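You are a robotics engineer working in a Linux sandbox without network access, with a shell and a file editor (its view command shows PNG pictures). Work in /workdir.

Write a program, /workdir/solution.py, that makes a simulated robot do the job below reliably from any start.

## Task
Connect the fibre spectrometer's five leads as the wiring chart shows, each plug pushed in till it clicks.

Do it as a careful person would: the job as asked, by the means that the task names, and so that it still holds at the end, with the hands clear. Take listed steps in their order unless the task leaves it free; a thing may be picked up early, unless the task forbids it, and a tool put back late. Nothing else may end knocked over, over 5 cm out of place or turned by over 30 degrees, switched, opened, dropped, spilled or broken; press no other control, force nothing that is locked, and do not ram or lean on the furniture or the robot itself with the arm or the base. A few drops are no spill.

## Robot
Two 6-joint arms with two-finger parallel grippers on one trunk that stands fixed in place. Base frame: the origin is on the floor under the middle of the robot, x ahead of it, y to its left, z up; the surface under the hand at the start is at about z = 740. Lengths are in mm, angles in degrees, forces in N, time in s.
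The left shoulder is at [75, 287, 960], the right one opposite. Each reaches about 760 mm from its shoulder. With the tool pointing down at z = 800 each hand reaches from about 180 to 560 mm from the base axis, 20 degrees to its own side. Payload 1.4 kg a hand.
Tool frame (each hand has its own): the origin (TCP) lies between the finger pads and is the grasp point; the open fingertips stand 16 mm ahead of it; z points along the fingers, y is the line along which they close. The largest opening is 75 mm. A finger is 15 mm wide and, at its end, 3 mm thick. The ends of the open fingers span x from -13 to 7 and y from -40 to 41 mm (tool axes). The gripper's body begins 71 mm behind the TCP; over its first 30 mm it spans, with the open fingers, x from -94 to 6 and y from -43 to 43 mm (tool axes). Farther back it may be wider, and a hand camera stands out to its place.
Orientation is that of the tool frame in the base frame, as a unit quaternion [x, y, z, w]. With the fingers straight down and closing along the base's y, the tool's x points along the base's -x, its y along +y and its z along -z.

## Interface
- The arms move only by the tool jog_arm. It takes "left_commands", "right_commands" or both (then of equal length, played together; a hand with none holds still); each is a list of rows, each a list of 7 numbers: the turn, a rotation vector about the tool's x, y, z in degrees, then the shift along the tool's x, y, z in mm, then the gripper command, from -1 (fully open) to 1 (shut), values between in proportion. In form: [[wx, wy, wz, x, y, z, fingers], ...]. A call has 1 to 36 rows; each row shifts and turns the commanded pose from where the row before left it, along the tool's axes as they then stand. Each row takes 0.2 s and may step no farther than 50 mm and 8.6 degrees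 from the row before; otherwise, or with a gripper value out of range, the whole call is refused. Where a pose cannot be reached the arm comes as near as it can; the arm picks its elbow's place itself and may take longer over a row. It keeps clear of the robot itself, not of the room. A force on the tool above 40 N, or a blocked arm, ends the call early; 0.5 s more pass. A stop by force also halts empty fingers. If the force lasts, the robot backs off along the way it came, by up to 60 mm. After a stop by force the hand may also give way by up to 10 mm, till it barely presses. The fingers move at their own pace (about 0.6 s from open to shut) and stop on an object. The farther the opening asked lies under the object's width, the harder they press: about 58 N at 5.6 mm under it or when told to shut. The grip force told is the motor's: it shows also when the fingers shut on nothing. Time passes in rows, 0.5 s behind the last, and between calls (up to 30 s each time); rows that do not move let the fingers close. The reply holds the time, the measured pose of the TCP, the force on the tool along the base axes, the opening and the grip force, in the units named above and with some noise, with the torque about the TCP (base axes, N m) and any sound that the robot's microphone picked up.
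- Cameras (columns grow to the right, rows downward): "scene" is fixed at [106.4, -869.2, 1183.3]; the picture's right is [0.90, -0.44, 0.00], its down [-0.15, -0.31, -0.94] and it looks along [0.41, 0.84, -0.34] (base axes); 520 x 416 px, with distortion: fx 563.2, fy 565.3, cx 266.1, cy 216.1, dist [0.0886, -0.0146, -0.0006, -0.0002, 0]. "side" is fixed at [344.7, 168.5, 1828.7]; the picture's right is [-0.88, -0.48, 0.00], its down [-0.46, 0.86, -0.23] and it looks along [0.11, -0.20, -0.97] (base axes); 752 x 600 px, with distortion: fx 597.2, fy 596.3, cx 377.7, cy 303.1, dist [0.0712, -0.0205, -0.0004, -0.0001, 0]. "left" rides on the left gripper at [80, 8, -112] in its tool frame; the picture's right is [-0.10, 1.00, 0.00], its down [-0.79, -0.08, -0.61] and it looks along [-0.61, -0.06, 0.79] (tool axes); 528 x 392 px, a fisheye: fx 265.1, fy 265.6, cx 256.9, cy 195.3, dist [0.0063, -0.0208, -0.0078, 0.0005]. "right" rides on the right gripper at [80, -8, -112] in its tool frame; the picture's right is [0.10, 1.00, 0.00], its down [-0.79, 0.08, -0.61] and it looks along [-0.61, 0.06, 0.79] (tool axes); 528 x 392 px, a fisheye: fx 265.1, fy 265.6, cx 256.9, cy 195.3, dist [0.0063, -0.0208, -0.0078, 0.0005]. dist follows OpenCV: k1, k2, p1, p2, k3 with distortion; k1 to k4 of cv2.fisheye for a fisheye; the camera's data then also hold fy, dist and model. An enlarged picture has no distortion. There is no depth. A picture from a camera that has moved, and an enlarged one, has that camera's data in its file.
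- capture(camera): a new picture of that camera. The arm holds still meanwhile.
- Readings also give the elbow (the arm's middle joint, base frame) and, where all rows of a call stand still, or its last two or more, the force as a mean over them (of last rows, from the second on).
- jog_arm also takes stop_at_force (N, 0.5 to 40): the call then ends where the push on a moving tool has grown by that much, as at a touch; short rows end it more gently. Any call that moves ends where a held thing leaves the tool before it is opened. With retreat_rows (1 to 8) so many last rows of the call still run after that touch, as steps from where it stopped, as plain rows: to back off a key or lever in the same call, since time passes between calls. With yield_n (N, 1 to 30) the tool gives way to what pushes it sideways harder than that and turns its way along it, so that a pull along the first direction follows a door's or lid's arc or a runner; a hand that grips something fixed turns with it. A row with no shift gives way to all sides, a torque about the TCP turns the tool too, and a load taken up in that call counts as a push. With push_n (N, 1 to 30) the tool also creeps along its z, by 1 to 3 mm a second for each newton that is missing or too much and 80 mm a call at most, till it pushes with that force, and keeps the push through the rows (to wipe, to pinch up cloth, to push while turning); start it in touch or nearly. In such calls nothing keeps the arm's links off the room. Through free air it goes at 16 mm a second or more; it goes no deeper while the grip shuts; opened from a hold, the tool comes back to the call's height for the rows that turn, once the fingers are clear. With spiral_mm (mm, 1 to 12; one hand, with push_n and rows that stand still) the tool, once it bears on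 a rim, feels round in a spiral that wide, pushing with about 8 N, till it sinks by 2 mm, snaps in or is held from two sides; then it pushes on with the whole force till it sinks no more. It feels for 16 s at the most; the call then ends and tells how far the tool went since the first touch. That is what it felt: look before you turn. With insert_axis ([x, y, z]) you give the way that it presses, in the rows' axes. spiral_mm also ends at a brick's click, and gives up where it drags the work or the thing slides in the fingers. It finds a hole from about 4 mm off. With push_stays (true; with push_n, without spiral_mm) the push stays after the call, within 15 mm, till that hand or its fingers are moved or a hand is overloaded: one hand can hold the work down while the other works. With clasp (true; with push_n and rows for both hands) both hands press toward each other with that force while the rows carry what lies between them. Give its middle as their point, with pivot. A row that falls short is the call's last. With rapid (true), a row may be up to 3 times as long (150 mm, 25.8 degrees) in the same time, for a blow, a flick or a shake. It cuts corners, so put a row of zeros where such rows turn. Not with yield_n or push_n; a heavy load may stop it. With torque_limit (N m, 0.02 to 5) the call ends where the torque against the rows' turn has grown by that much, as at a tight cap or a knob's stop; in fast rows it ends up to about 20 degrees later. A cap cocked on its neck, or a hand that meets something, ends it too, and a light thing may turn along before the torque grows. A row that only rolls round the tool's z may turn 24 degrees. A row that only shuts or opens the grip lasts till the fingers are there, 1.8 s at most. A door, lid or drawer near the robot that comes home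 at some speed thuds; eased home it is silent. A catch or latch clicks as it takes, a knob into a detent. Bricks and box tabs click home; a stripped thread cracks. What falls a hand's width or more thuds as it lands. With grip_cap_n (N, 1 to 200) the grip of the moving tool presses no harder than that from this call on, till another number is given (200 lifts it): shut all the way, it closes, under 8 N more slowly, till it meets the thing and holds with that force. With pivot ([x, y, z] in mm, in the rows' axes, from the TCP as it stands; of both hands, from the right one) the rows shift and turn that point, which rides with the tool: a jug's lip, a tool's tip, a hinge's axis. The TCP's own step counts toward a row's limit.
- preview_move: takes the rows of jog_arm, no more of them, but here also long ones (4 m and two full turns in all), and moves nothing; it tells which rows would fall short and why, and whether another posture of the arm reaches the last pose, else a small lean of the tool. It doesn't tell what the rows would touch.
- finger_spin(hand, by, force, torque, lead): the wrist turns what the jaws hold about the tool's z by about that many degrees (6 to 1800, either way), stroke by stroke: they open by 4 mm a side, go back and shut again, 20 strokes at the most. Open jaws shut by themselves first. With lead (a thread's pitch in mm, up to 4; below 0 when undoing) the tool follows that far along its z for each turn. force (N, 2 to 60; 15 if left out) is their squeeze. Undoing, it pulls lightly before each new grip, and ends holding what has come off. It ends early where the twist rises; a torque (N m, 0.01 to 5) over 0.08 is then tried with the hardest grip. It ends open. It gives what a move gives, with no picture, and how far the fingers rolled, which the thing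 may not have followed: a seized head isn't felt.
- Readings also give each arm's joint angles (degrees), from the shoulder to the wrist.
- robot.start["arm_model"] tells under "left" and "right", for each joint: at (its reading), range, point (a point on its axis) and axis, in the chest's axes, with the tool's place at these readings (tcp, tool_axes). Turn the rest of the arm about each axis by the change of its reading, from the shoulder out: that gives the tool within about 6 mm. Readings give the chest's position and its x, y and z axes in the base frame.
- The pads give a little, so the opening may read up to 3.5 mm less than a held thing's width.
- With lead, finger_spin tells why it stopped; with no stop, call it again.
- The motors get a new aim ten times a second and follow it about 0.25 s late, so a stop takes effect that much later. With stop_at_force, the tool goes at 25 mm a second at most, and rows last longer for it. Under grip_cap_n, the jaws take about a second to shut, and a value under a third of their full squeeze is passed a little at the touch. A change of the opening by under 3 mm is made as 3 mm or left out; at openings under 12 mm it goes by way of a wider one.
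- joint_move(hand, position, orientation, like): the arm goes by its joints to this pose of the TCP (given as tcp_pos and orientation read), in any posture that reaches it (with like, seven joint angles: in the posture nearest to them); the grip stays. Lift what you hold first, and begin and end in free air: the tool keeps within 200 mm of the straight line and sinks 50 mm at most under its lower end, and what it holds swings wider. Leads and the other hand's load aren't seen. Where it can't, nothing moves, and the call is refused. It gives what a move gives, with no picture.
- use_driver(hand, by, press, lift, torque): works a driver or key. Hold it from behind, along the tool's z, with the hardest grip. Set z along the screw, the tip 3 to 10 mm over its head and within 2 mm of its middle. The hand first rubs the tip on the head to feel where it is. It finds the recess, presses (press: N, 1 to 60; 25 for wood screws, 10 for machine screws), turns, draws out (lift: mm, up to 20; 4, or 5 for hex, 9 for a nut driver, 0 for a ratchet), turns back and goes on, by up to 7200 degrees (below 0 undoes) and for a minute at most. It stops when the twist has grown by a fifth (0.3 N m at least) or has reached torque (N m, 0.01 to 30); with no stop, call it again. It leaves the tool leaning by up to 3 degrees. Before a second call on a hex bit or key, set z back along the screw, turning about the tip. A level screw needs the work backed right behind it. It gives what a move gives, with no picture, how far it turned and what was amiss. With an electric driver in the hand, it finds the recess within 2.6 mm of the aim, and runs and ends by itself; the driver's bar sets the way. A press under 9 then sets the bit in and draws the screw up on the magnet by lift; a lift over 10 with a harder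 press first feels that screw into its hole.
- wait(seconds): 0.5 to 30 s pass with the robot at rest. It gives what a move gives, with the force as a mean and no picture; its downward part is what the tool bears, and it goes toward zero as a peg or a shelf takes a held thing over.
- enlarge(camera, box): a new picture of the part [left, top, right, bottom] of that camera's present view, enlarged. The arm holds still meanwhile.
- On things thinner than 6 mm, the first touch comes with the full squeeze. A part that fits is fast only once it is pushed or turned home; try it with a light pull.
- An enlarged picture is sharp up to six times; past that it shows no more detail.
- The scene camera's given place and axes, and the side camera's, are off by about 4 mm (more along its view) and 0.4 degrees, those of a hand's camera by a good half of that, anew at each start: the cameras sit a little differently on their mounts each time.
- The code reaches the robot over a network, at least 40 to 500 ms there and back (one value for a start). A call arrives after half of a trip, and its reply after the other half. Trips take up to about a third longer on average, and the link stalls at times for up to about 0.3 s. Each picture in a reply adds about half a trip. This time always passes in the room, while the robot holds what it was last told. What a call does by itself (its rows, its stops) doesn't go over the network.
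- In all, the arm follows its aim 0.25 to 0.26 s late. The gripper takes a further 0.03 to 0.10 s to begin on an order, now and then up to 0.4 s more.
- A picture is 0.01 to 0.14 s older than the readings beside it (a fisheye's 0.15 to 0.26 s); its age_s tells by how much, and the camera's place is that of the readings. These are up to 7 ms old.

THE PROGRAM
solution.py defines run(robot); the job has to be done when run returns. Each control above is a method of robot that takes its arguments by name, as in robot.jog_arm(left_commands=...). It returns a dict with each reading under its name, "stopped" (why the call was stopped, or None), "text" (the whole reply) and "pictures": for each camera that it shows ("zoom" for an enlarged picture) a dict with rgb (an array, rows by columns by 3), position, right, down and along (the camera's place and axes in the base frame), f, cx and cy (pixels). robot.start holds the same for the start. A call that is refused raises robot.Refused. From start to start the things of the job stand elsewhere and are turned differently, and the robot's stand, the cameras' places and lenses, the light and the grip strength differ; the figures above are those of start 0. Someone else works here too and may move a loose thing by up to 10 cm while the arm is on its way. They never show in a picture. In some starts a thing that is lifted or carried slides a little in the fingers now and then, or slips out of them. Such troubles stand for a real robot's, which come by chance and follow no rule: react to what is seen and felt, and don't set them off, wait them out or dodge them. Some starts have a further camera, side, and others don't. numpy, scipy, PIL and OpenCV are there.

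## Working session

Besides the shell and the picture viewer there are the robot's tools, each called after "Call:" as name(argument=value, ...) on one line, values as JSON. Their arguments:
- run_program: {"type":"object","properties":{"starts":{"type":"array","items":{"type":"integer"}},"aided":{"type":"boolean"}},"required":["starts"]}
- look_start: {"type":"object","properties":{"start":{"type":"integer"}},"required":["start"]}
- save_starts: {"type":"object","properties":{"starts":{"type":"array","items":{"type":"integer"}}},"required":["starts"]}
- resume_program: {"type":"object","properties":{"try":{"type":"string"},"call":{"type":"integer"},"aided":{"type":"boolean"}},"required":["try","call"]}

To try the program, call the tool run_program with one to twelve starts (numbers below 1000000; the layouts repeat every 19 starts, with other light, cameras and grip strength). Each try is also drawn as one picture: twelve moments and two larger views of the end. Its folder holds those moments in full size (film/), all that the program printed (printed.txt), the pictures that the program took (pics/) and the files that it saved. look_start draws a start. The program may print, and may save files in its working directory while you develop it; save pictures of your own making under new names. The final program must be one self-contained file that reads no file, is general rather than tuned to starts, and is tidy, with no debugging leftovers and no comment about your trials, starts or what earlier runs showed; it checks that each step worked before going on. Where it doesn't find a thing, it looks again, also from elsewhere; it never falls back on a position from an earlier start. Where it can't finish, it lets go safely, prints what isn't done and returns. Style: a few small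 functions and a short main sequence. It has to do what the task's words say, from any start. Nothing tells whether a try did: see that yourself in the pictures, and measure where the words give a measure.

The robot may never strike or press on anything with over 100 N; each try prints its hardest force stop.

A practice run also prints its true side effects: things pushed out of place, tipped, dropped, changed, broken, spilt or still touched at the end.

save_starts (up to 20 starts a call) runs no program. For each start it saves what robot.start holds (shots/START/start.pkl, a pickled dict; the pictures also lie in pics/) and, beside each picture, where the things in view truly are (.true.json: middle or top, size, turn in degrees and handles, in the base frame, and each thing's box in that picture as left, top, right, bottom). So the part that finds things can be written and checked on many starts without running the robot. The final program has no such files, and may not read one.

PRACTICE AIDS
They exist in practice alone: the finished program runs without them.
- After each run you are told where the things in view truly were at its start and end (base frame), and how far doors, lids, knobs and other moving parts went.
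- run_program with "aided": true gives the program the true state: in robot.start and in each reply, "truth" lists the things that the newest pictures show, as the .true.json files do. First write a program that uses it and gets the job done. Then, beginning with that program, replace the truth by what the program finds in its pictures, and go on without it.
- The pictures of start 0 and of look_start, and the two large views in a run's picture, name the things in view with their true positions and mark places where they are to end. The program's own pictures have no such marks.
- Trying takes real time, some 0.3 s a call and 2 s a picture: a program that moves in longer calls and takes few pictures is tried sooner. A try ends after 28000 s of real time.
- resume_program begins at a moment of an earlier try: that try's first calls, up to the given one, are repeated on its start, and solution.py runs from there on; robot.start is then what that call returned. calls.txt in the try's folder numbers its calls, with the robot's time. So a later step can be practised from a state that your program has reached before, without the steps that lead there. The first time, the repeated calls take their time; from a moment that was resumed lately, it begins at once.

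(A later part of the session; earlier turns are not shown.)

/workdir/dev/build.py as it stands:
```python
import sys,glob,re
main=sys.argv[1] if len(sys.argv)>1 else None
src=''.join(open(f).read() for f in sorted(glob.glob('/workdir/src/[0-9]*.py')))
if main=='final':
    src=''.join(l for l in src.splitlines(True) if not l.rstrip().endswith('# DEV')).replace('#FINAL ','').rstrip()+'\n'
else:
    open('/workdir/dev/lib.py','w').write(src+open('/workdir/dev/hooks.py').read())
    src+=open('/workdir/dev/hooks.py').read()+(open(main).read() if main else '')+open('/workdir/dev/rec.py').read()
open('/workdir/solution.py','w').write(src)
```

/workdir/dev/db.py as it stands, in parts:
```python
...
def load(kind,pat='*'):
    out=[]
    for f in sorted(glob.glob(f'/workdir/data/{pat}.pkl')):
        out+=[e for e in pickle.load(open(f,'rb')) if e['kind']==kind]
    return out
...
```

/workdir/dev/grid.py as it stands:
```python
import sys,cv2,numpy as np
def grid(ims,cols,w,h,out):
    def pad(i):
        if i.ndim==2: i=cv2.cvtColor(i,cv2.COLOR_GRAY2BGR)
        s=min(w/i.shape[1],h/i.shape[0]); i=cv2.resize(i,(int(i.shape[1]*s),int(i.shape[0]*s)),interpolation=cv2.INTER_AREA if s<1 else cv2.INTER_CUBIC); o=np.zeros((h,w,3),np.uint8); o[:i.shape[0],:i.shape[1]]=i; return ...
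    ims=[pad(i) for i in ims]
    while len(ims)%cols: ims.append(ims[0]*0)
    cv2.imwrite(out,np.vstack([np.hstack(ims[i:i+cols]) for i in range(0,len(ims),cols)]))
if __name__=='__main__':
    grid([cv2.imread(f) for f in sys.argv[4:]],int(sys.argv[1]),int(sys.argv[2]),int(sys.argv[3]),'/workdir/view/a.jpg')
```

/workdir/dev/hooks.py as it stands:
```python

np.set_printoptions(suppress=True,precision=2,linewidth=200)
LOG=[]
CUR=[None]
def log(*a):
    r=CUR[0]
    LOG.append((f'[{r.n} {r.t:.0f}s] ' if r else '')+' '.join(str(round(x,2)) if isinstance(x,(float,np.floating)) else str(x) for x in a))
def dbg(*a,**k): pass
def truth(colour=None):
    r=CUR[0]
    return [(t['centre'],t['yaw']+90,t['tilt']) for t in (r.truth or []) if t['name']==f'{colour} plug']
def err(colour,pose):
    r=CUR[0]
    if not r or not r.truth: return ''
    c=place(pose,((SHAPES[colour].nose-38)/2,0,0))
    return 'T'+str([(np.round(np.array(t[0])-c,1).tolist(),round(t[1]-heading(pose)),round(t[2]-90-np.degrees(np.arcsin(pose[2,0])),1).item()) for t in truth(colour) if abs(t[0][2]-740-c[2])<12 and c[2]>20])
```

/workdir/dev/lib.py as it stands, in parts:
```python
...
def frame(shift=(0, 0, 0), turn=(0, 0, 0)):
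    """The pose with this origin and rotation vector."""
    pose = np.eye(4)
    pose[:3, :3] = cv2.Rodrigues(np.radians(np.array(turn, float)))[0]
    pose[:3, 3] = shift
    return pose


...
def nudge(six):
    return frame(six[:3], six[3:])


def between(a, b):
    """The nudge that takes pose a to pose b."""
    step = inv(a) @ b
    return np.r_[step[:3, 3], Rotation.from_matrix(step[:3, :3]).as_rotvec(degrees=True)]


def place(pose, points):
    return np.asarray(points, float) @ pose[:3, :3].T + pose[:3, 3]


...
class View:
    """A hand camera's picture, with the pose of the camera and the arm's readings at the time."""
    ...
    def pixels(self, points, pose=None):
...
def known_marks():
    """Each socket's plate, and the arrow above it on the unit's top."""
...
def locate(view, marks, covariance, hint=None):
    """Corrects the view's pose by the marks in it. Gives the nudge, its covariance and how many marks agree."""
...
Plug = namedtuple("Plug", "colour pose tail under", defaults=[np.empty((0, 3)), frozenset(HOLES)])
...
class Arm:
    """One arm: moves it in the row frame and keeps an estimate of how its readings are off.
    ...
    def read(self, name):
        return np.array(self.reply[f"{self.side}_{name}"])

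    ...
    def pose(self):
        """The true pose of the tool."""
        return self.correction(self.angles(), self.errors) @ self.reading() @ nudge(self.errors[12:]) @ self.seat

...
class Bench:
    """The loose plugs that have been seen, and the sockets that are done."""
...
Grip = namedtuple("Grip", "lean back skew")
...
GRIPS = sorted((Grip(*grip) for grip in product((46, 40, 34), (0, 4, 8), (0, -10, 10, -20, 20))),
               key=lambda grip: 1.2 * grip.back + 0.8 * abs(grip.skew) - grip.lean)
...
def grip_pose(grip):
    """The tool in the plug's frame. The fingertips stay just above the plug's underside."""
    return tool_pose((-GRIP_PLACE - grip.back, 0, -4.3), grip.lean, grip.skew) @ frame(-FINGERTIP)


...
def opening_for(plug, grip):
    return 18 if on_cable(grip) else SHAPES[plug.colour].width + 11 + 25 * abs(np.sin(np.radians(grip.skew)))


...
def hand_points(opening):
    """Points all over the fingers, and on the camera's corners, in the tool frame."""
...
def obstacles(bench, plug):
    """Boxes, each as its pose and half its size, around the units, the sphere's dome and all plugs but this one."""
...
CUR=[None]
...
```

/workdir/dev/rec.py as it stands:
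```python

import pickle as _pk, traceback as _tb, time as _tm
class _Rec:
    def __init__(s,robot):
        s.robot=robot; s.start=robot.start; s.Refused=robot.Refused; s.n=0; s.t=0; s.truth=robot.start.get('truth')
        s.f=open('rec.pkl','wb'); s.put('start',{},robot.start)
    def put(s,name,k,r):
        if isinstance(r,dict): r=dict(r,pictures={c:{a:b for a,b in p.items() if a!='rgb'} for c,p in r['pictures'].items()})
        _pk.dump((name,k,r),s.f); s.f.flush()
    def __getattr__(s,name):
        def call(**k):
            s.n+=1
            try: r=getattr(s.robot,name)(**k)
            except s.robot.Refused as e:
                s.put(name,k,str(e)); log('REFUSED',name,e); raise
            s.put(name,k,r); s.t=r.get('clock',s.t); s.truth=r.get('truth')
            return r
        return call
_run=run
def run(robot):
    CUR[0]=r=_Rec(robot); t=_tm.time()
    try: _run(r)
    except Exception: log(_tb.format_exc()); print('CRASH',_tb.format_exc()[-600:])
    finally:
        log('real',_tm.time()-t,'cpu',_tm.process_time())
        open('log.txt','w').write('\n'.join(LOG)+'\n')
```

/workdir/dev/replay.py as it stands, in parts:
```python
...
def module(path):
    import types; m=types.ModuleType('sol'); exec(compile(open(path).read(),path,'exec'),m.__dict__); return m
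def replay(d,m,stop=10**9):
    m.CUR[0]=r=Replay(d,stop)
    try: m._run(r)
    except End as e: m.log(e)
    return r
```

View /workdir/runs/035_start159/film.png

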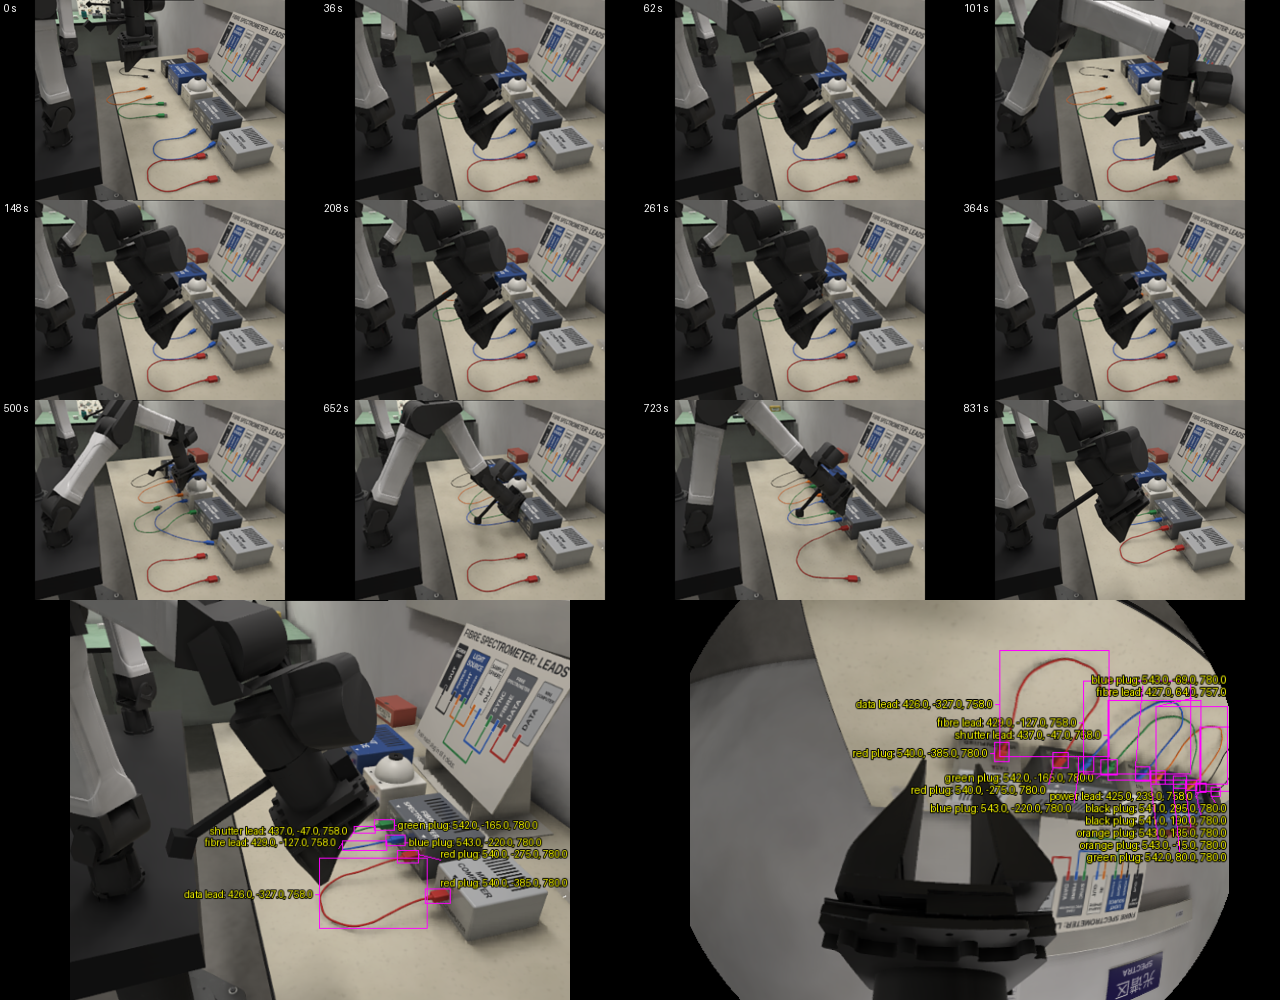

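```bash
cd /workdir; python3 - <<'E'
import json,glob,re,os
d='runs/035_start159'
pics={}
for f in sorted(glob.glob(d+'/pics/*.json')):
    j=json.load(open(f)); n=int(os.path.basename(f).split('_')[0]); pics.setdefault(n,[]).append((os.path.basename(f),[round(x) for x in j['position']]))
calls=[l.split() for l in open(d+'/calls.txt')]
s=''
for c in calls:
    n=int(c[0]); t=float(c[1]); k=c[3]
    if t>330:
        if k=='capture': s+=f"\n{n}@{t:.0f} CAP {pics.get(n,'')} "
        else: s+={'jog_arm':'j','wait':'w','enlarge':'E','preview_move':'p'}[k]
print(s)
E
cat dev/carry.py; cat dev/x_go.py; cat dev/pics.py
```

```text
jw
305@333 CAP  Epjw
310@338 CAP  Ejw
314@343 CAP  EjjjjjjjEjw
326@359 CAP [('326_left.json', [395, 201, 815])] jjwEjjj
334@367 CAP [('334_left.json', [403, 201, 816])] j
336@368 CAP  j
338@370 CAP  j
340@372 CAP  j
342@374 CAP [('342_zoom.json', [398, 202, 927])] j
344@376 CAP  j
346@377 CAP [('346_left.json', [281, 393, 1044])] j
348@379 CAP  jjjjw
354@388 CAP  Ejpjw
360@397 CAP [('360_zoom.json', [348, 307, 910])] EEjw
365@403 CAP  EjjjjjjjEjw
377@419 CAP  jjwEjjj
385@427 CAP  j
387@429 CAP  j
389@431 CAP  j
391@433 CAP  j
393@434 CAP [('393_left.json', [397, 308, 926])] j
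395@436 CAP  j
397@438 CAP  jjjjw
403@448 CAP  Epjw
408@452 CAP  Ejw
412@457 CAP  EjjjjjjjEjw
424@474 CAP  jjwEjjj
432@482 CAP [('432_right.json', [399, -167, 812])] j
434@484 CAP [('434_right.json', [402, -168, 811])] j
436@486 CAP [('436_right.json', [405, -167, 811])] j
438@487 CAP [('438_right.json', [406, -167, 812])] j
440@489 CAP  j
442@491 CAP  jjjjw
448@500 CAP  Epppjw
455@504 CAP [('455_zoom.json', [351, -310, 802])] Epjw
460@510 CAP  EEjw
465@516 CAP  EjjjjjjjEjw
477@532 CAP [('477_right.json', [395, -72, 811])] jjwEjjj
485@540 CAP [('485_right.json', [407, -72, 812])] j
487@542 CAP  j
489@544 CAP  j
491@545 CAP [('491_right.json', [402, -72, 932])] j
493@547 CAP  j
495@549 CAP  j
497@551 CAP  jjjjw
503@560 CAP  Epjw
508@566 CAP  EEjw
513@572 CAP  Ejjjjjjjw
523@584 CAP  Epjw
528@588 CAP  EEpjw
534@592 CAP [('534_right.json', [398, 78, 813])] EEjw
539@598 CAP  EjjjjjjjEjw
551@614 CAP  jjwEjjj
559@622 CAP [('559_right.json', [390, -212, 804])] j
561@624 CAP  j
563@626 CAP  j
565@628 CAP  j
567@630 CAP  j
569@632 CAP [('569_right.json', [403, -221, 929])] jjjEjw
576@643 CAP [('576_zoom.json', [291, -316, 1053])] jjwEjjj
584@650 CAP  j
586@652 CAP [('586_right.json', [382, -238, 803])] j
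588@654 CAP  j
590@656 CAP  j
592@658 CAP  j
594@660 CAP  j
596@662 CAP  jjjjw
602@671 CAP  Epjw
607@675 CAP [('607_right.json', [382, -221, 810])] Ejw
611@680 CAP [('611_right.json', [383, -221, 810])] EjjjjjjjEjw
623@697 CAP  jjwEjjj
631@704 CAP  j
633@706 CAP  j
635@708 CAP [('635_right.json', [386, -221, 813])] j
637@710 CAP [('637_right.json', [390, -221, 812])] j
639@712 CAP [('639_right.json', [392, -221, 814])] j
641@713 CAP [('641_right.json', [394, -221, 813])] j
643@715 CAP [('643_right.json', [396, -221, 813])] j
645@717 CAP [('645_right.json', [399, -221, 813])] jjjjw
651@726 CAP [('651_right.json', [404, -221, 930])] Epjw
656@731 CAP [('656_right.json', [292, -373, 1052])] Ejw
660@736 CAP [('660_right.json', [314, -358, 800])] EjjjjjjjEjw
672@752 CAP  jjwEjjj
680@760 CAP  j
682@762 CAP  j
684@763 CAP  j
686@765 CAP  j
688@767 CAP  j
690@769 CAP  j
692@770 CAP  j
694@772 CAP  jjjjw
700@782 CAP  Ejjww
706@791 CAP  Ejw
710@795 CAP  Ejw
714@798 CAP  Ejw
718@801 CAP  Ejjw
723@812 CAP [('723_right.json', [369, -385, 811])] Ejw
727@815 CAP [('727_zoom.json', [382, -383, 811])] Ejw
731@818 CAP [('731_right.json', [394, -384, 810])] Ejw
735@821 CAP  Ejw
739@824 CAP  Ejw
743@828 CAP  Ej
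# carry.py RUN CALL body.py : experiment that starts with the state which RUN had at CALL
from replay import *
import base64,zlib,subprocess
d='/workdir/runs/'+sys.argv[1]; m=module(d+'/solution.py'); arms=[]; benches=[]
for cls,keep in ((m.Arm,arms),(m.Bench,benches)):
    def init(s,*a,_i=cls.__init__,_k=keep): _i(s,*a); _k.append(s)
    cls.__init__=init
r=replay(d,m,int(sys.argv[2])+1); print(m.LOG[-2:]); b=benches[0]
S=dict(model=r.start['arm_model'],marks=[tuple(k) for k in arms[0].marks],done=[tuple(s) for s in b.done],loose=[tuple(p) for p in b.loose],
       arms=[{k:getattr(a,k) for k in 'white seat base errors covariance command opening'.split()} for a in arms])
open('/tmp/x_carry.py','w').write('''
def carried(robot):
    import pickle,zlib,base64
    S=pickle.loads(zlib.decompress(base64.b64decode(%r)))
    st=dict(robot.wait(seconds=0.5)); st['arm_model']=S['model']
    st['pictures']={s:robot.capture(camera=s)['pictures'][s] for s in ('left','right')}; robot.start=st
    marks,bench=[Mark(*k) for k in S['marks']],Bench()
    arms=[Arm(robot,side,marks) for side in ('left','right')]
    for a,s in zip(arms,S['arms']): a.__dict__.update(s)
    bench.done={Socket(*s) for s in S['done']}; bench.loose=[Plug(*p) for p in S['loose']]
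    return arms,bench
'''%base64.b64encode(zlib.compress(pickle.dumps(S)))+open(sys.argv[3]).read())
subprocess.run(['python3','/workdir/dev/build.py','/tmp/x_carry.py'])
def run(robot):
    arms,bench=carried(robot)
    for _ in range(7):
        if bench.open_sockets(): advance(arms,bench)
    print(bench.open_sockets())
from replay import *
from show import label
from grid import grid
os.system('rm -f /workdir/view/a.jpg')
out=[]
for a in sys.argv[3:]:
    if 'start' in a: d='/workdir/runs/'+a; c=calls(d); continue
    lo,_,hi=a.partition('-')
    for n in range(int(lo),int(hi or lo)+1):
        if c[n][0] in('capture','enlarge') or not hi:
            for k,p in withpics(d,n,c[n][2])['pictures'].items(): out.append(label(p['rgb'][::-1,::-1,::-1].copy(),f'{n}'))
grid(out,int(sys.argv[1]),int(sys.argv[2]),int(int(sys.argv[2])*.8),'/workdir/view/a.jpg')
```

```bash
cd /workdir; sed -n 505,545p runs/035_start159/calls.txt | tr '\n' ';'; python3 - <<'E'
import json,glob,re,os
d='runs/035_start159'
fs=sorted(f for f in glob.glob(d+'/pics/*.json') if not os.path.basename(f).startswith('000'))
calls=[l.split() for l in open(d+'/calls.txt')]
cc=[c for c in calls if c[3] in('capture','enlarge')]
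print(len(fs),len(cc))
import cv2,numpy as np
ims=[]
for c,f in zip(cc,fs):
    if 506<=int(c[0])<=540:
        j=json.load(open(f)); print(c,os.path.basename(f),[round(x) for x in j['position']])
        im=cv2.resize(cv2.imread(f[:-4]+'png')[::-1,::-1],(400,320)); cv2.putText(im,c[0],(5,20),0,0.7,(0,255,255),2); ims.append(im)
while len(ims)%4: ims.append(ims[0]*0)
cv2.imwrite('view/a.jpg',np.vstack([np.hstack(ims[i:i+4]) for i in range(0,len(ims),4)]))
E
```

```text
505 560.5 s preview_move;506 564.3 s jog_arm;507 565.4 s wait;508 565.5 s capture;509 566.0 s enlarge;510 566.4 s enlarge;511 570.4 s jog_arm;512 571.5 s wait;513 571.6 s capture;514 571.9 s enlarge;515 573.2 s jog_arm;516 574.5 s jog_arm;517 575.7 s jog_arm;518 576.5 s jog_arm;519 577.8 s jog_arm;520 579.8 s jog_arm;521 582.4 s jog_arm;522 583.5 s wait;523 583.6 s capture;524 584.0 s enlarge;525 584.3 s preview_move;526 586.7 s jog_arm;527 587.8 s wait;528 587.9 s capture;529 588.3 s enlarge;530 588.7 s enlarge;531 589.4 s preview_move;532 590.6 s jog_arm;533 591.7 s wait;534 591.8 s capture;535 592.3 s enlarge;536 592.7 s enlarge;537 596.5 s jog_arm;538 597.6 s wait;539 597.7 s capture;540 598.1 s enlarge;541 599.4 s jog_arm;542 600.6 s jog_arm;543 601.8 s jog_arm;544 604.2 s jog_arm;545 605.5 s jog_arm;273 273
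['508', '565.5', 's', 'capture'] 554_right.json [289, -321, 1054]
['509', '566.0', 's', 'enlarge'] 555_zoom.json [289, -321, 1054]
['510', '566.4', 's', 'enlarge'] 556_zoom.json [289, -321, 1054]
['513', '571.6', 's', 'capture'] 559_right.json [390, -212, 804]
['514', '571.9', 's', 'enlarge'] 560_zoom.json [390, -212, 804]
['523', '583.6', 's', 'capture'] 569_right.json [403, -221, 929]
['524', '584.0', 's', 'enlarge'] 570_zoom.json [403, -221, 929]
['528', '587.9', 's', 'capture'] 575_right.json [291, -316, 1053]
['529', '588.3', 's', 'enlarge'] 576_zoom.json [291, -316, 1053]
['530', '588.7', 's', 'enlarge'] 577_zoom.json [291, -316, 1053]
['534', '591.8', 's', 'capture'] 581_right.json [290, -319, 1053]
['535', '592.3', 's', 'enlarge'] 582_zoom.json [290, -319, 1053]
['536', '592.7', 's', 'enlarge'] 583_zoom.json [290, -319, 1053]
['539', '597.7', 's', 'capture'] 586_right.json [382, -238, 803]
['540', '598.1', 's', 'enlarge'] 587_zoom.json [382, -238, 803]
```

View /workdir/view/a.jpg

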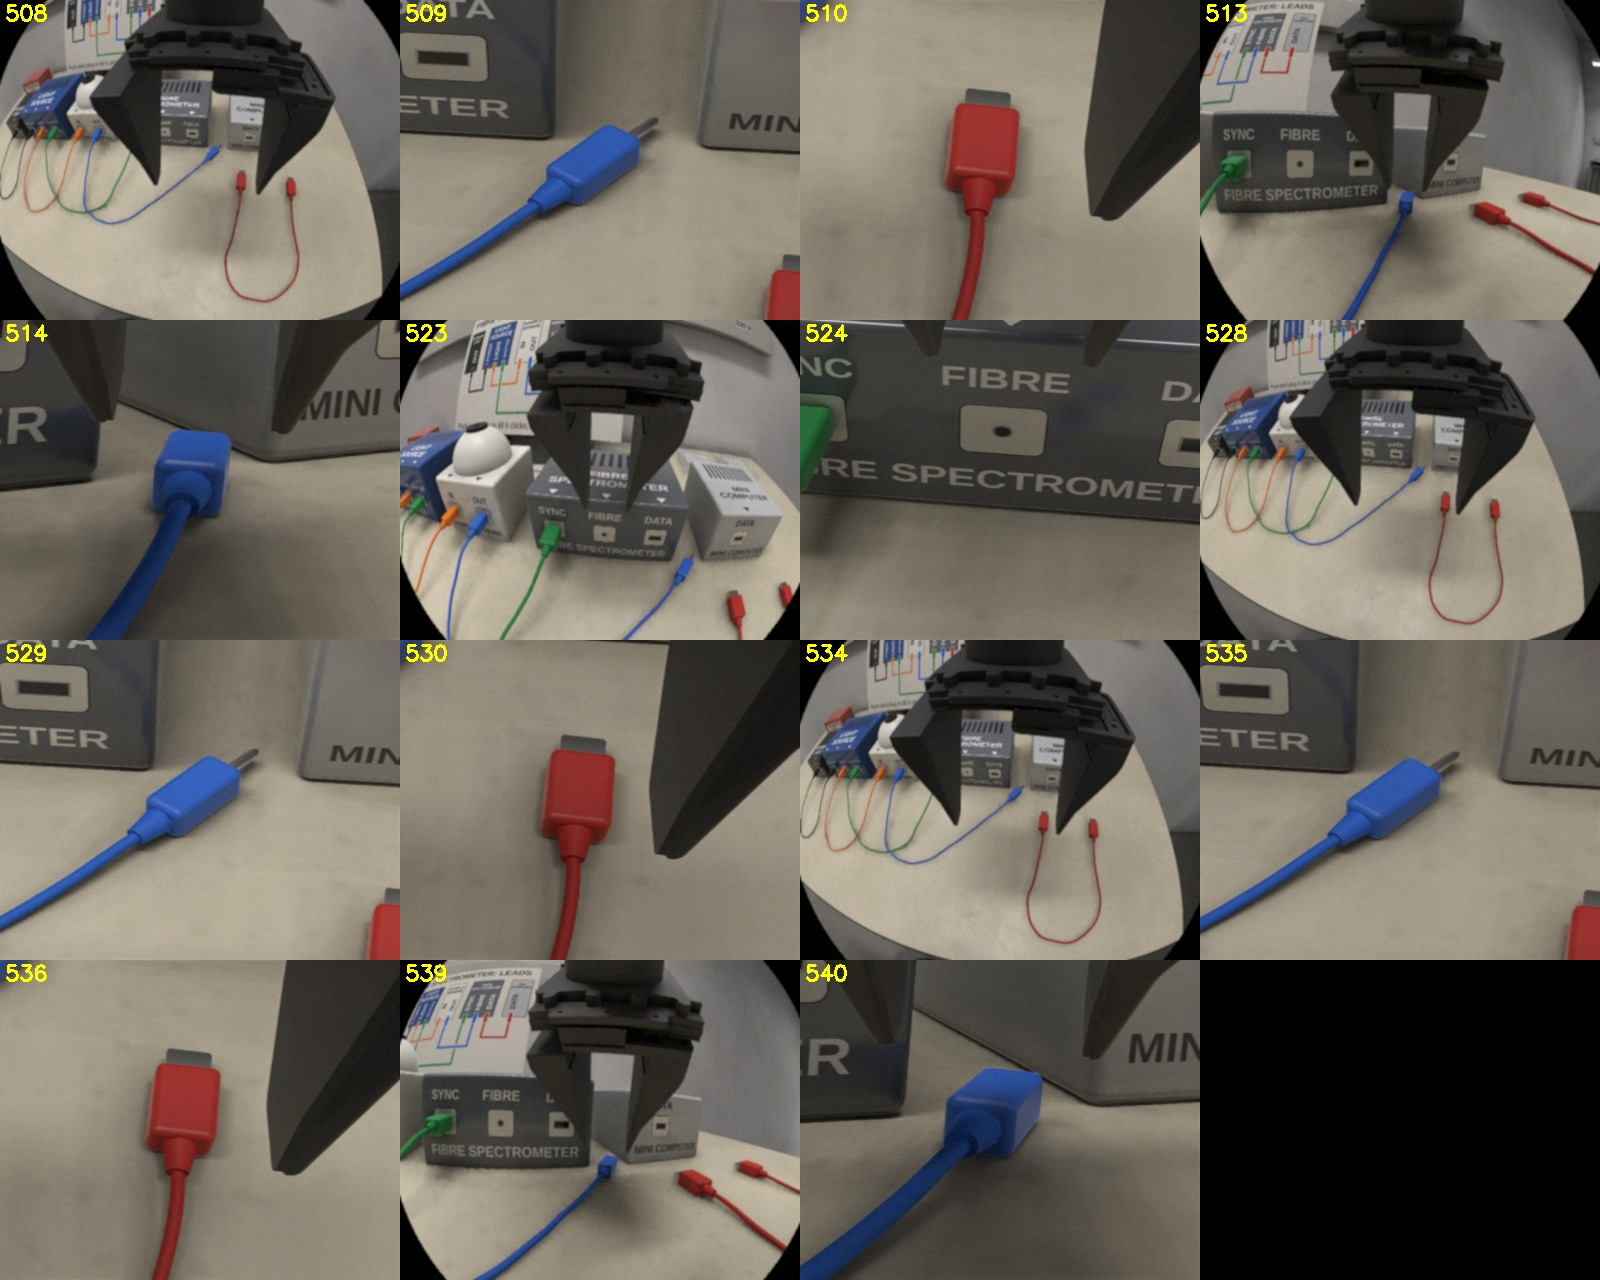

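```bash
cd /workdir; cp solution.py dev/final_v7.py; cp -r src src_v7; cat > solution.py <<'E'
def run(robot):
    print(robot.start["text"])
    r = robot.capture(camera="right")
    r = robot.enlarge(camera="right", box=[210, 140, 330, 260])
    r = robot.capture(camera="scene")
    r = robot.enlarge(camera="scene", box=[300, 220, 420, 320])
    print([t for t in r.get("truth", []) if "blue" in str(t)])
    r = robot.jog_arm(right_commands=[[0, 0, 0, 0, 0, 0, 1]] * 3, grip_cap_n=6)
    print(r["text"])
    r = robot.enlarge(camera="right", box=[210, 140, 330, 260])
    r = robot.enlarge(camera="scene", box=[300, 220, 420, 320])
E
```

```text
(no output)
```

Call:
resume_program(try="035_start159", call=517, aided=true)

```text
start 159: the program ran to its end; ended at 578 s after 7 calls; force stops 1, the hardest at 40 N; side effects: none; picture: runs/036_start159/film.png
truly, at the start (base frame, mm): power lead middle [382.0, 413.0, 743.0]; black plug middle [505.0, 381.0, 746.0], turned -127.0 degrees; black plug middle [447.0, 304.0, 746.0], turned -127.0 degrees; fibre lead middle [285.0, 102.0, 742.0]; orange plug middle [400.0, 162.0, 746.0], turned -84.0 degrees; orange plug middle [409.0, 66.0, 746.0], turned -84.0 degrees; shutter lead middle [321.0, -26.0, 743.0]; green plug middle [449.0, -12.0, 746.0], turned -105.0 degrees; green plug middle [424.0, -104.0, 746.0], turned -105.0 degrees; fibre lead middle [413.0, -309.0, 742.0]; blue plug middle [511.0, -242.0, 746.0], turned -67.0 degrees; blue plug middle [548.0, -330.0, 746.0], turned -67.0 degrees; data lead middle [362.0, -411.0, 743.0]; red plug middle [483.0, -372.0, 746.0], turned -95.0 degrees; red plug middle [475.0, -468.0, 746.0], turned -95.0 degrees
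truly, at the end (base frame, mm): power lead middle [425.0, 239.0, 758.0]; black plug middle [541.0, 295.0, 780.0], turned -90.0 degrees; black plug middle [541.0, 190.0, 780.0], turned -90.0 degrees; fibre lead middle [427.0, 64.0, 757.0]; orange plug middle [543.0, 135.0, 780.0], turned -90.0 degrees; orange plug middle [543.0, -15.0, 780.0], turned -90.0 degrees; shutter lead middle [438.0, -49.0, 758.0]; green plug middle [542.0, 80.0, 780.0], turned -90.0 degrees; green plug middle [542.0, -165.0, 780.0], turned -90.0 degrees; fibre lead middle [441.0, -163.0, 749.0]; blue plug middle [543.0, -69.0, 780.0], turned -90.0 degrees; blue plug middle [542.0, -318.0, 746.0], turned -126.0 degrees; data lead middle [362.0, -411.0, 743.0]; red plug middle [483.0, -372.0, 746.0], turned -95.0 degrees; red plug middle [475.0, -468.0, 746.0], turned -95.0 degrees; sample bag middle [837.0, -425.0, 750.0], turned -96.0 degrees
clock: 575.7
left_tcp_pos: [299.9, 481.5, 968.1]
left_orientation: [-0.001, 0.977, -0.005, 0.215]
left_ft_force: [-0.4, -0.2, 0.2]
left_mean force: [-0.17, -0.03, 0.09]
left_wrist_torque: [0.03, -0.01, 0.0]
left_finger_gap: 23.0
left_gripper_force: 0.1
left_joint angles: [-41.0, -3.7, 0.0, 111.1, 53.6, 73.7, -38.1]
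left_elbow: [62.1, 302.1, 1222.9]
right_tcp_pos: [530.2, -306.7, 755.6]
right_orientation: [0.296, 0.874, -0.145, 0.358]
right_ft_force: [-19.9, 3.2, 16.2]
right_mean force: [-20.28, 3.53, 16.22]
right_wrist_torque: [0.11, -1.59, 0.46]
right_finger_gap: 22.8
right_gripper_force: 0.0
right_joint angles: [7.4, 42.9, 0.0, 109.3, -6.3, 122.0, 34.6]
right_elbow: [258.2, -273.8, 1153.0]
right joints allow a turn about the tool's z of: [80.0, -160.0]
chest position: [-0.8, 0.3, 959.8]
chest axes: [[1.0, 0.0, 0.0007], [0.0, 1.0, -0.0003], [-0.0007, 0.0003, 1.0]]
[{'name': 'blue plug', 'centre': [543.0, -69.0, 780.0], 'size': [13.0, 13.0, 52.0], 'yaw': -90.0, 'tilt': 90, 'foot_top_z': [773.0, 787.0]}, {'name': 'blue plug', 'centre': [542.0, -318.0, 746.0], 'size': [13.0, 13.0, 52.0], 'yaw': -126.0, 'tilt': 90, 'foot_top_z': [740.0, 753.0]}]
clock: 577.2
left_tcp_pos: [299.9, 481.5, 968.1]
left_orientation: [-0.001, 0.977, -0.005, 0.215]
left_ft_force: [0.7, -0.7, 0.5]
left_mean force: [-0.02, 0.27, 0.25]
left_wrist_torque: [0.0, 0.0, 0.0]
left_finger_gap: 23.0
left_gripper_force: 0.0
left_joint angles: [-41.0, -3.7, 0.0, 111.1, 53.6, 73.7, -38.1]
left_elbow: [62.1, 302.1, 1222.9]
right_tcp_pos: [529.6, -307.3, 754.3]
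right_orientation: [0.296, 0.875, -0.143, 0.355]
right_ft_force: [-0.9, 0.6, 0.1]
right_mean force: [-17.58, 3.94, 15.03]
right_wrist_torque: [0.0, 0.01, 0.01]
right_finger_gap: 17.0
right_gripper_force: 0.0
right_joint angles: [7.1, 42.9, 0.0, 109.3, -6.2, 121.5, 34.6]
right_elbow: [258.1, -275.1, 1153.2]
right joints allow a turn about the tool's z of: [80.0, -160.0]
chest position: [0.0, 0.0, 960.1]
chest axes: [[1.0, 0.0, 0.0], [0.0, 1.0, 0.0], [0.0, 0.0, 1.0]]
stops so far: 1, the hardest at 40 N
stopped in row 1 (right hand): the force on the tool passed its limit at 40 N (the readings are from after the stop); the commanded pose is now the measured one
```

```bash
cd /workdir; python3 dev/build.py final; ls runs/036_start159/pics | tail -30; python3 - <<'E'
import cv2,glob,numpy as np
fs=sorted(glob.glob('/workdir/runs/036_start159/pics/*.png'))[-9:]
print(fs)
ims=[]
for f in fs:
    im=cv2.resize(cv2.imread(f),(520,416)); cv2.putText(im,f.split('/')[-1],(5,20),0,0.6,(0,255,255),2); ims.append(im)
while len(ims)%3: ims.append(ims[0]*0)
cv2.imwrite('/workdir/view/a.jpg',np.vstack([np.hstack(ims[i:i+3]) for i in range(0,len(ims),3)]))
E
```

```text
565_right.json
565_right.png
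566_zoom.json
566_zoom.png
567_scene.json
567_scene.png
568_zoom.json
568_zoom.png
570_zoom.json
570_zoom.png
571_zoom.json
571_zoom.png
['/workdir/runs/036_start159/pics/565_right.png', '/workdir/runs/036_start159/pics/566_zoom.png', '/workdir/runs/036_start159/pics/567_scene.png', '/workdir/runs/036_start159/pics/568_zoom.png', '/workdir/runs/036_start159/pics/570_zoom.png', '/workdir/runs/036_start159/pics/571_zoom.png']
```

View /workdir/view/a.jpg

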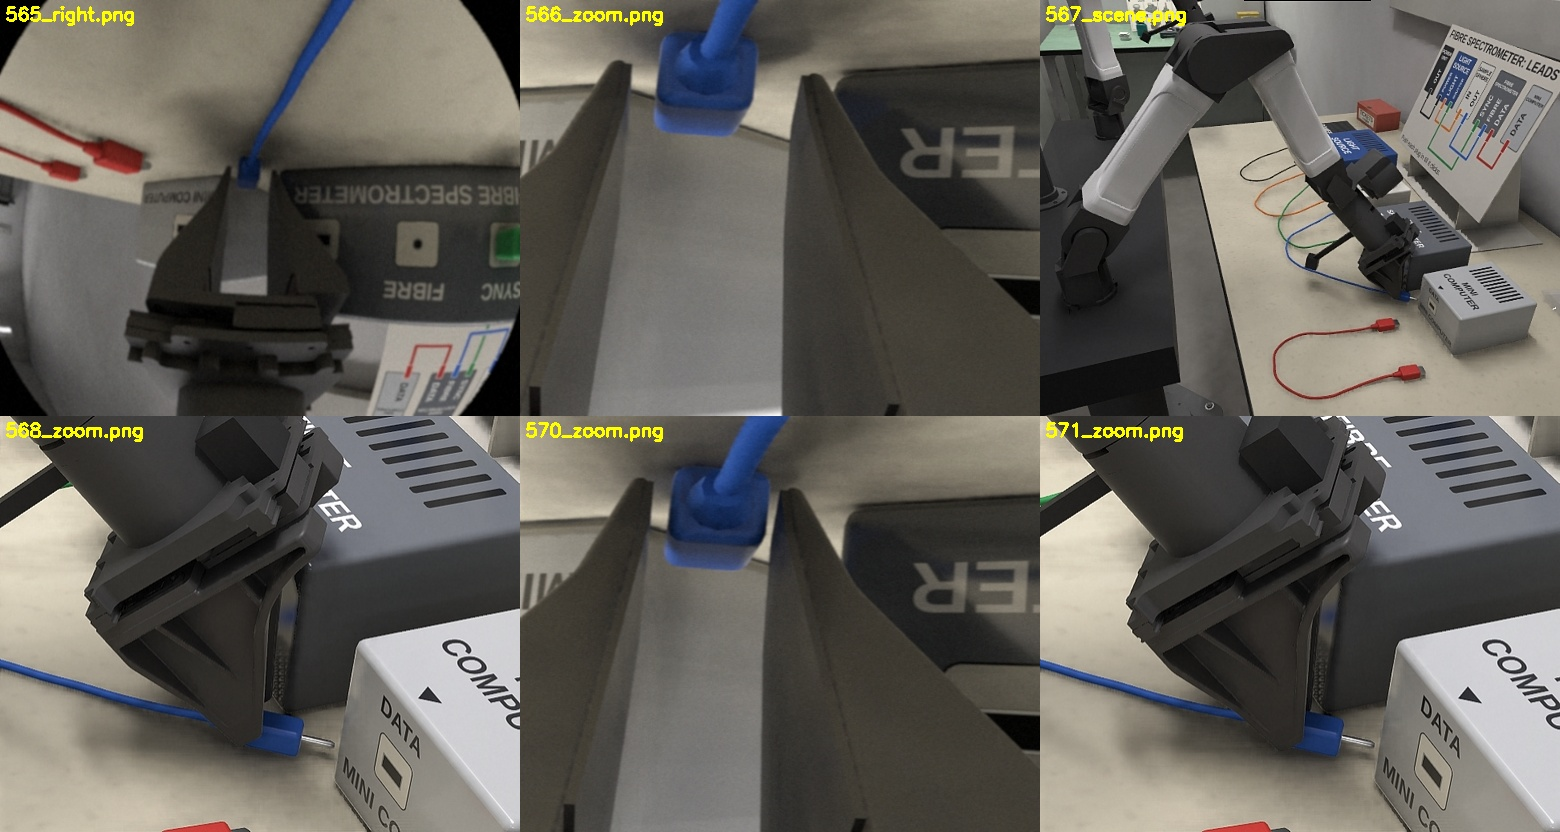

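```bash
cd /workdir/dev; cat fing.py | head -60; cat replay.py | head -50; cat > edge.py <<'E'
from replay import *
m=module('/workdir/dev/final_v7.py')
import json,cv2
from numpy.linalg import inv,norm
d='/workdir/runs/036_start159/pics/'
def pic(n):
    j=json.load(open(d+n+'.json')); j['rgb']=cv2.imread(d+n+'.png')[...,::-1].copy(); return j
v=m.View(pic('565_right'))
tool=m.frame([530.2,-306.7,755.6],m.Rotation.from_quat([0.296,0.874,-0.145,0.358]).as_rotvec(degrees=True))
mount=inv(tool)@v.pose
base=m.frame((-555,-135,-740))
best=None
p0=base@v.pose
rng=np.random.default_rng(0)
for k in range(60):
    v.pose=p0@m.nudge(rng.normal(size=6)*[6,6,6,2,2,2]*(k>0))
    s,sp,n=m.locate(v,m.known_marks(),np.diag([15,15,15,5,5,5])**2)
    if n>=2: print(n,np.round(m.between(p0,v.pose),1),np.round(np.sqrt(np.diag(sp)),1))
print(np.round(mount,2))
T=base@tool
for y in range(-438,-330,10): print(y,np.round(m.place(inv(T),(0,y,80))))
for z in range(0,81,10): print(z,np.round(m.place(inv(T),(0,-438,z))))
for t in np.arange(-1,3,.5): print('line',np.round((np.array([40,16,47])+t*np.array([-20,3.5,16]))@tool[:3,:3]))
E
python3 edge.py
```

```text
from replay import *
from grid import grid
d='/workdir/runs/008_start8'
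m=module(d+'/solution.py'); pic=m.Arm.picture; V={}
globals().update({k:v for k,v in m.__dict__.items() if not k.startswith('__')})
def p2(a,*p,**k):
    v=pic(a,*p,**k); V[m.CUR[0].n]=(v,a); return v
m.Arm.picture=p2; replay(d,m,50)
ims=[]
for n in (5,27):
    v,a=V[n]; v.pose=inv(a.seat)@a.mount
    im=np.clip(v.sample(lattice((6,0,-35),np.array([0,1.,0]),np.array([0,0,1.]),160,130,.25))*1.8,0,255).astype(np.uint8)[...,::-1].copy()
    for y in range(-80,81,10): cv2.line(im,((y+80)*4,0),((y+80)*4,600),(0,255,255) if y%50==0 else (90,140,140),1)
    for z in range(-100,31,10): cv2.line(im,(0,(z+100)*4),(700,(z+100)*4),(0,255,255) if z%50==0 else (90,140,140),1)
    ims.append(im)
grid(ims,2,641,521,'/workdir/view/a.jpg')
import pickle,cv2,sys,os,numpy as np
def calls(d):
    out=[]
    with open(d+'/rec.pkl','rb') as f:
        while True:
            try: out.append(pickle.load(f))
            except EOFError: break
    n=-1; ids=sorted({int(f.split('_')[0]) for f in os.listdir(d+'/pics')})
    for _,_,r in out:
        if isinstance(r,dict) and r['pictures']: n+=1; r['_n']=ids[min(n,len(ids)-1)]
    return out
def withpics(d,i,r):
    r=dict(r,pictures={c:dict(p,rgb=cv2.imread(f'{d}/pics/{r["_n"]:03d}_{c}.png')[...,::-1].copy()) for c,p in r['pictures'].items()}); return r
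class End(BaseException): pass
class Replay:
    class Refused(Exception): pass
    def __init__(s,d,stop=10**9):
        s.d=d; s.c=calls(d); s.start=withpics(d,0,s.c[0][2]); s.n=0; s.t=0; s.truth=None; s.stop=stop
    def __getattr__(s,name):
        def call(**k):
            s.n+=1
            if s.n>=min(len(s.c),s.stop): raise End('end')
            n,k0,r=s.c[s.n]
            if n!=name: raise End(f'diverged at {s.n}: {name} vs {n}')
            if isinstance(r,str): raise s.Refused(r)
            s.t=r.get('clock',s.t); s.truth=r.get('truth')
            return withpics(s.d,s.n,r)
        return call
def module(path):
    import types; m=types.ModuleType('sol'); exec(compile(open(path).read(),path,'exec'),m.__dict__); return m
def replay(d,m,stop=10**9):
    m.CUR[0]=r=Replay(d,stop)
    try: m._run(r)
    except End as e: m.log(e)
    return r
[[ 1.0000e-01 -7.9000e-01 -6.1000e-01  8.0030e+01]
 [ 1.0000e+00  8.0000e-02  6.0000e-02 -7.4400e+00]
 [-0.0000e+00 -6.1000e-01  7.9000e-01 -1.1299e+02]
 [ 0.0000e+00  0.0000e+00  0.0000e+00  1.0000e+00]]
-438 [-58.  16. -34.]
-428 [-54.  23. -38.]
-418 [-50.  31. -43.]
-408 [-46.  39. -47.]
-398 [-42.  47. -52.]
-388 [-38.  55. -57.]
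-378 [-34.  63. -61.]
-368 [-29.  70. -66.]
-358 [-25.  78. -71.]
-348 [-21.  86. -75.]
-338 [-17.  94. -80.]
0 [-1. 19. 23.]
10 [-9. 19. 16.]
20 [-16.  18.   9.]
30 [-23.  18.   2.]
40 [-30.  17.  -5.]
50 [-37.  17. -12.]
60 [-44.  16. -20.]
70 [-51.  16. -27.]
80 [-58.  16. -34.]
line [-51.  46.   5.]
line [-50.  41.  -7.]
line [-50.  35. -19.]
line [-49.  30. -31.]
line [-48.  25. -42.]
line [-47.  20. -54.]
line [-47.  15. -66.]
line [-46.  10. -78.]
```

```bash
cd /workdir/dev; cat > edge.py <<'E'
from replay import *
m=module('/workdir/dev/final_v7.py')
globals().update({k:v for k,v in m.__dict__.items() if not k.startswith('__')})
import json
P=frame((-3.3,-460.1,6.5),(0,0,-36))
boxes=obstacles(Bench(),None)
for g in GRIPS[:22]:
    pts=place(P@grip_pose(g),hand_points(opening_for(Plug('blue',P),g)))
    r=[(abs(place(inv(b),pts))-h).max(1) for b,h in boxes]
    k=np.argmin([x.min() for x in r]); print(g,k,round(r[k].min(),1),hand_points(opening_for(Plug('blue',P),g))[r[k].argmin()].round(),place(inv(P@grip_pose(g)),(0,-438,80)).round())
def pic(d,n):
    j=json.load(open(d+n+'.json')); j['rgb']=cv2.imread(d+n+'.png')[...,::-1].copy(); return j
v=View(pic('/workdir/runs/036_start159/pics/','565_right'))
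tool=frame([530.2,-306.7,755.6],Rotation.from_quat([0.296,0.874,-0.145,0.358]).as_rotvec(degrees=True))
mount=inv(tool)@v.pose
# hand-picked points
pts=np.array([(0,-355,40)]); 
for g in (Grip(46,0,0),Grip(46,4,0),Grip(46,8,0)):
    v.pose=P@grip_pose(g)@mount; print(g,v.pixels(pts))
im=cv2.resize(v.rgb[...,::-1].astype(np.uint8),None,fx=3,fy=3,interpolation=cv2.INTER_CUBIC)
im=np.clip(im*1.8,0,255).astype(np.uint8)
for p in v.pixels(hand_points(22.8),mount)[8:]:
    cv2.circle(im,tuple(int(x) for x in (p+.5)*3),1,(0,255,255),-1)
cv2.imwrite('/workdir/view/a.jpg',im[400:1150,300:1400])
E
python3 edge.py
```

```text
Grip(lean=46, back=0, skew=0) 3 -2.0 [-50.  28. -35.] [-55.  20. -34.]
Grip(lean=46, back=4, skew=0) 3 1.2 [-50.  28. -35.] [-57.  20. -31.]
Grip(lean=40, back=0, skew=0) 3 -4.0 [-43.  28. -35.] [-49.  20. -40.]
Grip(lean=46, back=0, skew=-10) 3 -5.7 [-44.  29. -30.] [-52.  20. -37.]
Grip(lean=46, back=0, skew=10) 3 1.1 [-50.  30. -35.] [-57.  19. -32.]
Grip(lean=46, back=8, skew=0) 3 3.7 [-55.  30. -40.] [-60.  20. -29.]
Grip(lean=40, back=4, skew=0) 3 -4.0 [-50.  28. -35.] [-52.  20. -38.]
Grip(lean=34, back=0, skew=0) 3 -6.5 [-39.  30. -40.] [-43.  20. -46.]
Grip(lean=46, back=4, skew=-10) 3 -3.4 [-50.  30. -35.] [-55.  21. -34.]
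Grip(lean=46, back=4, skew=10) 3 3.7 [-55.  32. -40.] [-60.  18. -29.]
Grip(lean=40, back=0, skew=-10) 3 -6.2 [-39.  32. -40.] [-46.  20. -43.]
Grip(lean=40, back=0, skew=10) 3 -4.3 [-44.  29. -30.] [-52.  19. -38.]
Grip(lean=40, back=8, skew=0) 3 -1.8 [-50.  28. -35.] [-55.  20. -35.]
Grip(lean=46, back=0, skew=-20) 3 -8.0 [-43.  33. -35.] [-50.  20. -39.]
Grip(lean=46, back=0, skew=20) 3 3.2 [-6. 19. 16.] [-59.  17. -30.]
Grip(lean=34, back=4, skew=0) 3 -5.7 [-43.  28. -35.] [-46.  20. -43.]
Grip(lean=46, back=8, skew=-10) 3 -0.7 [-50.  30. -35.] [-58.  22. -31.]
Grip(lean=46, back=8, skew=10) 3 6.9 [-55.  32. -40.] [-62.  17. -26.]
Grip(lean=40, back=4, skew=-10) 3 -5.6 [-43.  30. -35.] [-49.  21. -40.]
Grip(lean=40, back=4, skew=10) 3 -2.6 [-50.  30. -35.] [-55.  18. -36.]
Grip(lean=34, back=0, skew=-10) 3 -7.0 [-32.  32. -40.] [-40.  20. -48.]
Grip(lean=34, back=0, skew=10) 3 -7.6 [-43.  30. -35.] [-46.  19. -44.]
Grip(lean=46, back=0, skew=0) [[436.1696801  236.49806277]]
Grip(lean=46, back=4, skew=0) [[431.14564785 236.32309933]]
Grip(lean=46, back=8, skew=0) [[426.31595203 236.14473028]]
```

View /workdir/view/a.jpg

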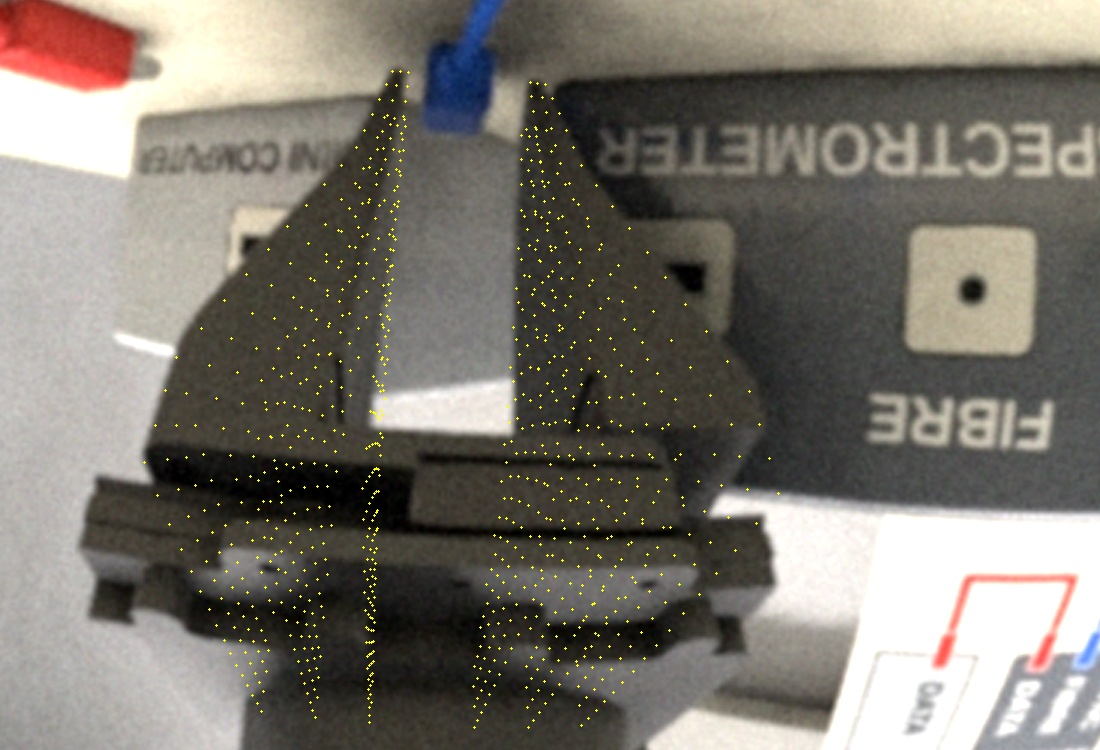

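```bash
cd /workdir/dev; cat rec.py; cat ../src/70_hands.py | grep -n DEV; ls ../runs | cut -c1-3 | uniq -c | tail -14; cat > clr.py <<'E'
from replay import *
import contextlib,io
out=[]
for name in sys.argv[2:]:
    d='/workdir/runs/'+name; m=module(d+'/solution.py')
    sf=m.Arm.set_fingers
    def f(a,opening,*p,**k):
        if opening==0 and a.opening!=0:
            out.append((name,m.CUR[0].n,a.pose(),a.opening,a.read('mean force'),a.read('wrist_torque')))
        return sf(a,opening,*p,**k)
    m.Arm.set_fingers=f
    with contextlib.redirect_stdout(io.StringIO()): r=replay(d,m)
    print(name,r.n,len(r.c),len(out),flush=True)
    pickle.dump(out,open(sys.argv[1],'wb'))
E
(OMP_NUM_THREADS=1 timeout 560 python3 clr.py /tmp/clr1.pkl $(ls ../runs | grep ^034) > /tmp/c1.log 2>&1 &
OMP_NUM_THREADS=1 timeout 560 python3 clr.py /tmp/clr2.pkl $(ls ../runs | grep ^032) > /tmp/c2.log 2>&1; wait); cat /tmp/c1.log /tmp/c2.log
```

```text
import pickle as _pk, traceback as _tb, time as _tm
class _Rec:
    def __init__(s,robot):
        s.robot=robot; s.start=robot.start; s.Refused=robot.Refused; s.n=0; s.t=0; s.truth=robot.start.get('truth')
        s.f=open('rec.pkl','wb'); s.put('start',{},robot.start)
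    def put(s,name,k,r):
        if isinstance(r,dict): r=dict(r,pictures={c:{a:b for a,b in p.items() if a!='rgb'} for c,p in r['pictures'].items()})
        _pk.dump((name,k,r),s.f); s.f.flush()
    def __getattr__(s,name):
        def call(**k):
            s.n+=1
            try: r=getattr(s.robot,name)(**k)
            except s.robot.Refused as e:
                s.put(name,k,str(e)); log('REFUSED',name,e); raise
            s.put(name,k,r); s.t=r.get('clock',s.t); s.truth=r.get('truth')
            return r
        return call
_run=run
def run(robot):
    CUR[0]=r=_Rec(robot); t=_tm.time()
    try: _run(r)
    except Exception: log(_tb.format_exc()); print('CRASH',_tb.format_exc()[-600:])
    finally:
        log('real',_tm.time()-t,'cpu',_tm.process_time())
        open('log.txt','w').write('\n'.join(LOG)+'\n')
27:    log('close', between(pose, seen), share, err(plug.colour, seen))  # DEV
53:        log('grasp', off, gap, arm.read('mean force'), '' if opening == wide else 'NARROW')  # DEV
79:                log('lay', spot, turn, roll)  # DEV
93:        log('hand', between(held, pose), share, arm.read('finger_gap'), err(socket.colour, arm.pose() @ pose))  # DEV
127:        off = between(home(socket), arm.sighted() @ held)  # DEV
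128:        spot = off[:3]  # DEV
130:        log('F', force, off, arm.read('mean force'), round(arm.lead(arm.command)))  # DEV
134:    log('eased', arm.read('mean force'))  # DEV
206:        log('FAILED', reason)  # DEV
     12 023
     10 024
     10 025
     12 026
      1 027
      1 028
      1 029
      1 030
      1 031
     12 032
      1 033
     12 034
     12 035
      1 036
034_start113 754 755 12
034_start115 736 737 24
034_start116 893 894 42
034_start119 796 797 57
034_start120 816 817 70
032_start102 685 686 11
032_start103 722 723 22
032_start106 805 806 34
032_start108 694 695 45
032_start109 813 814 59
032_start110 1100 1101 76
```

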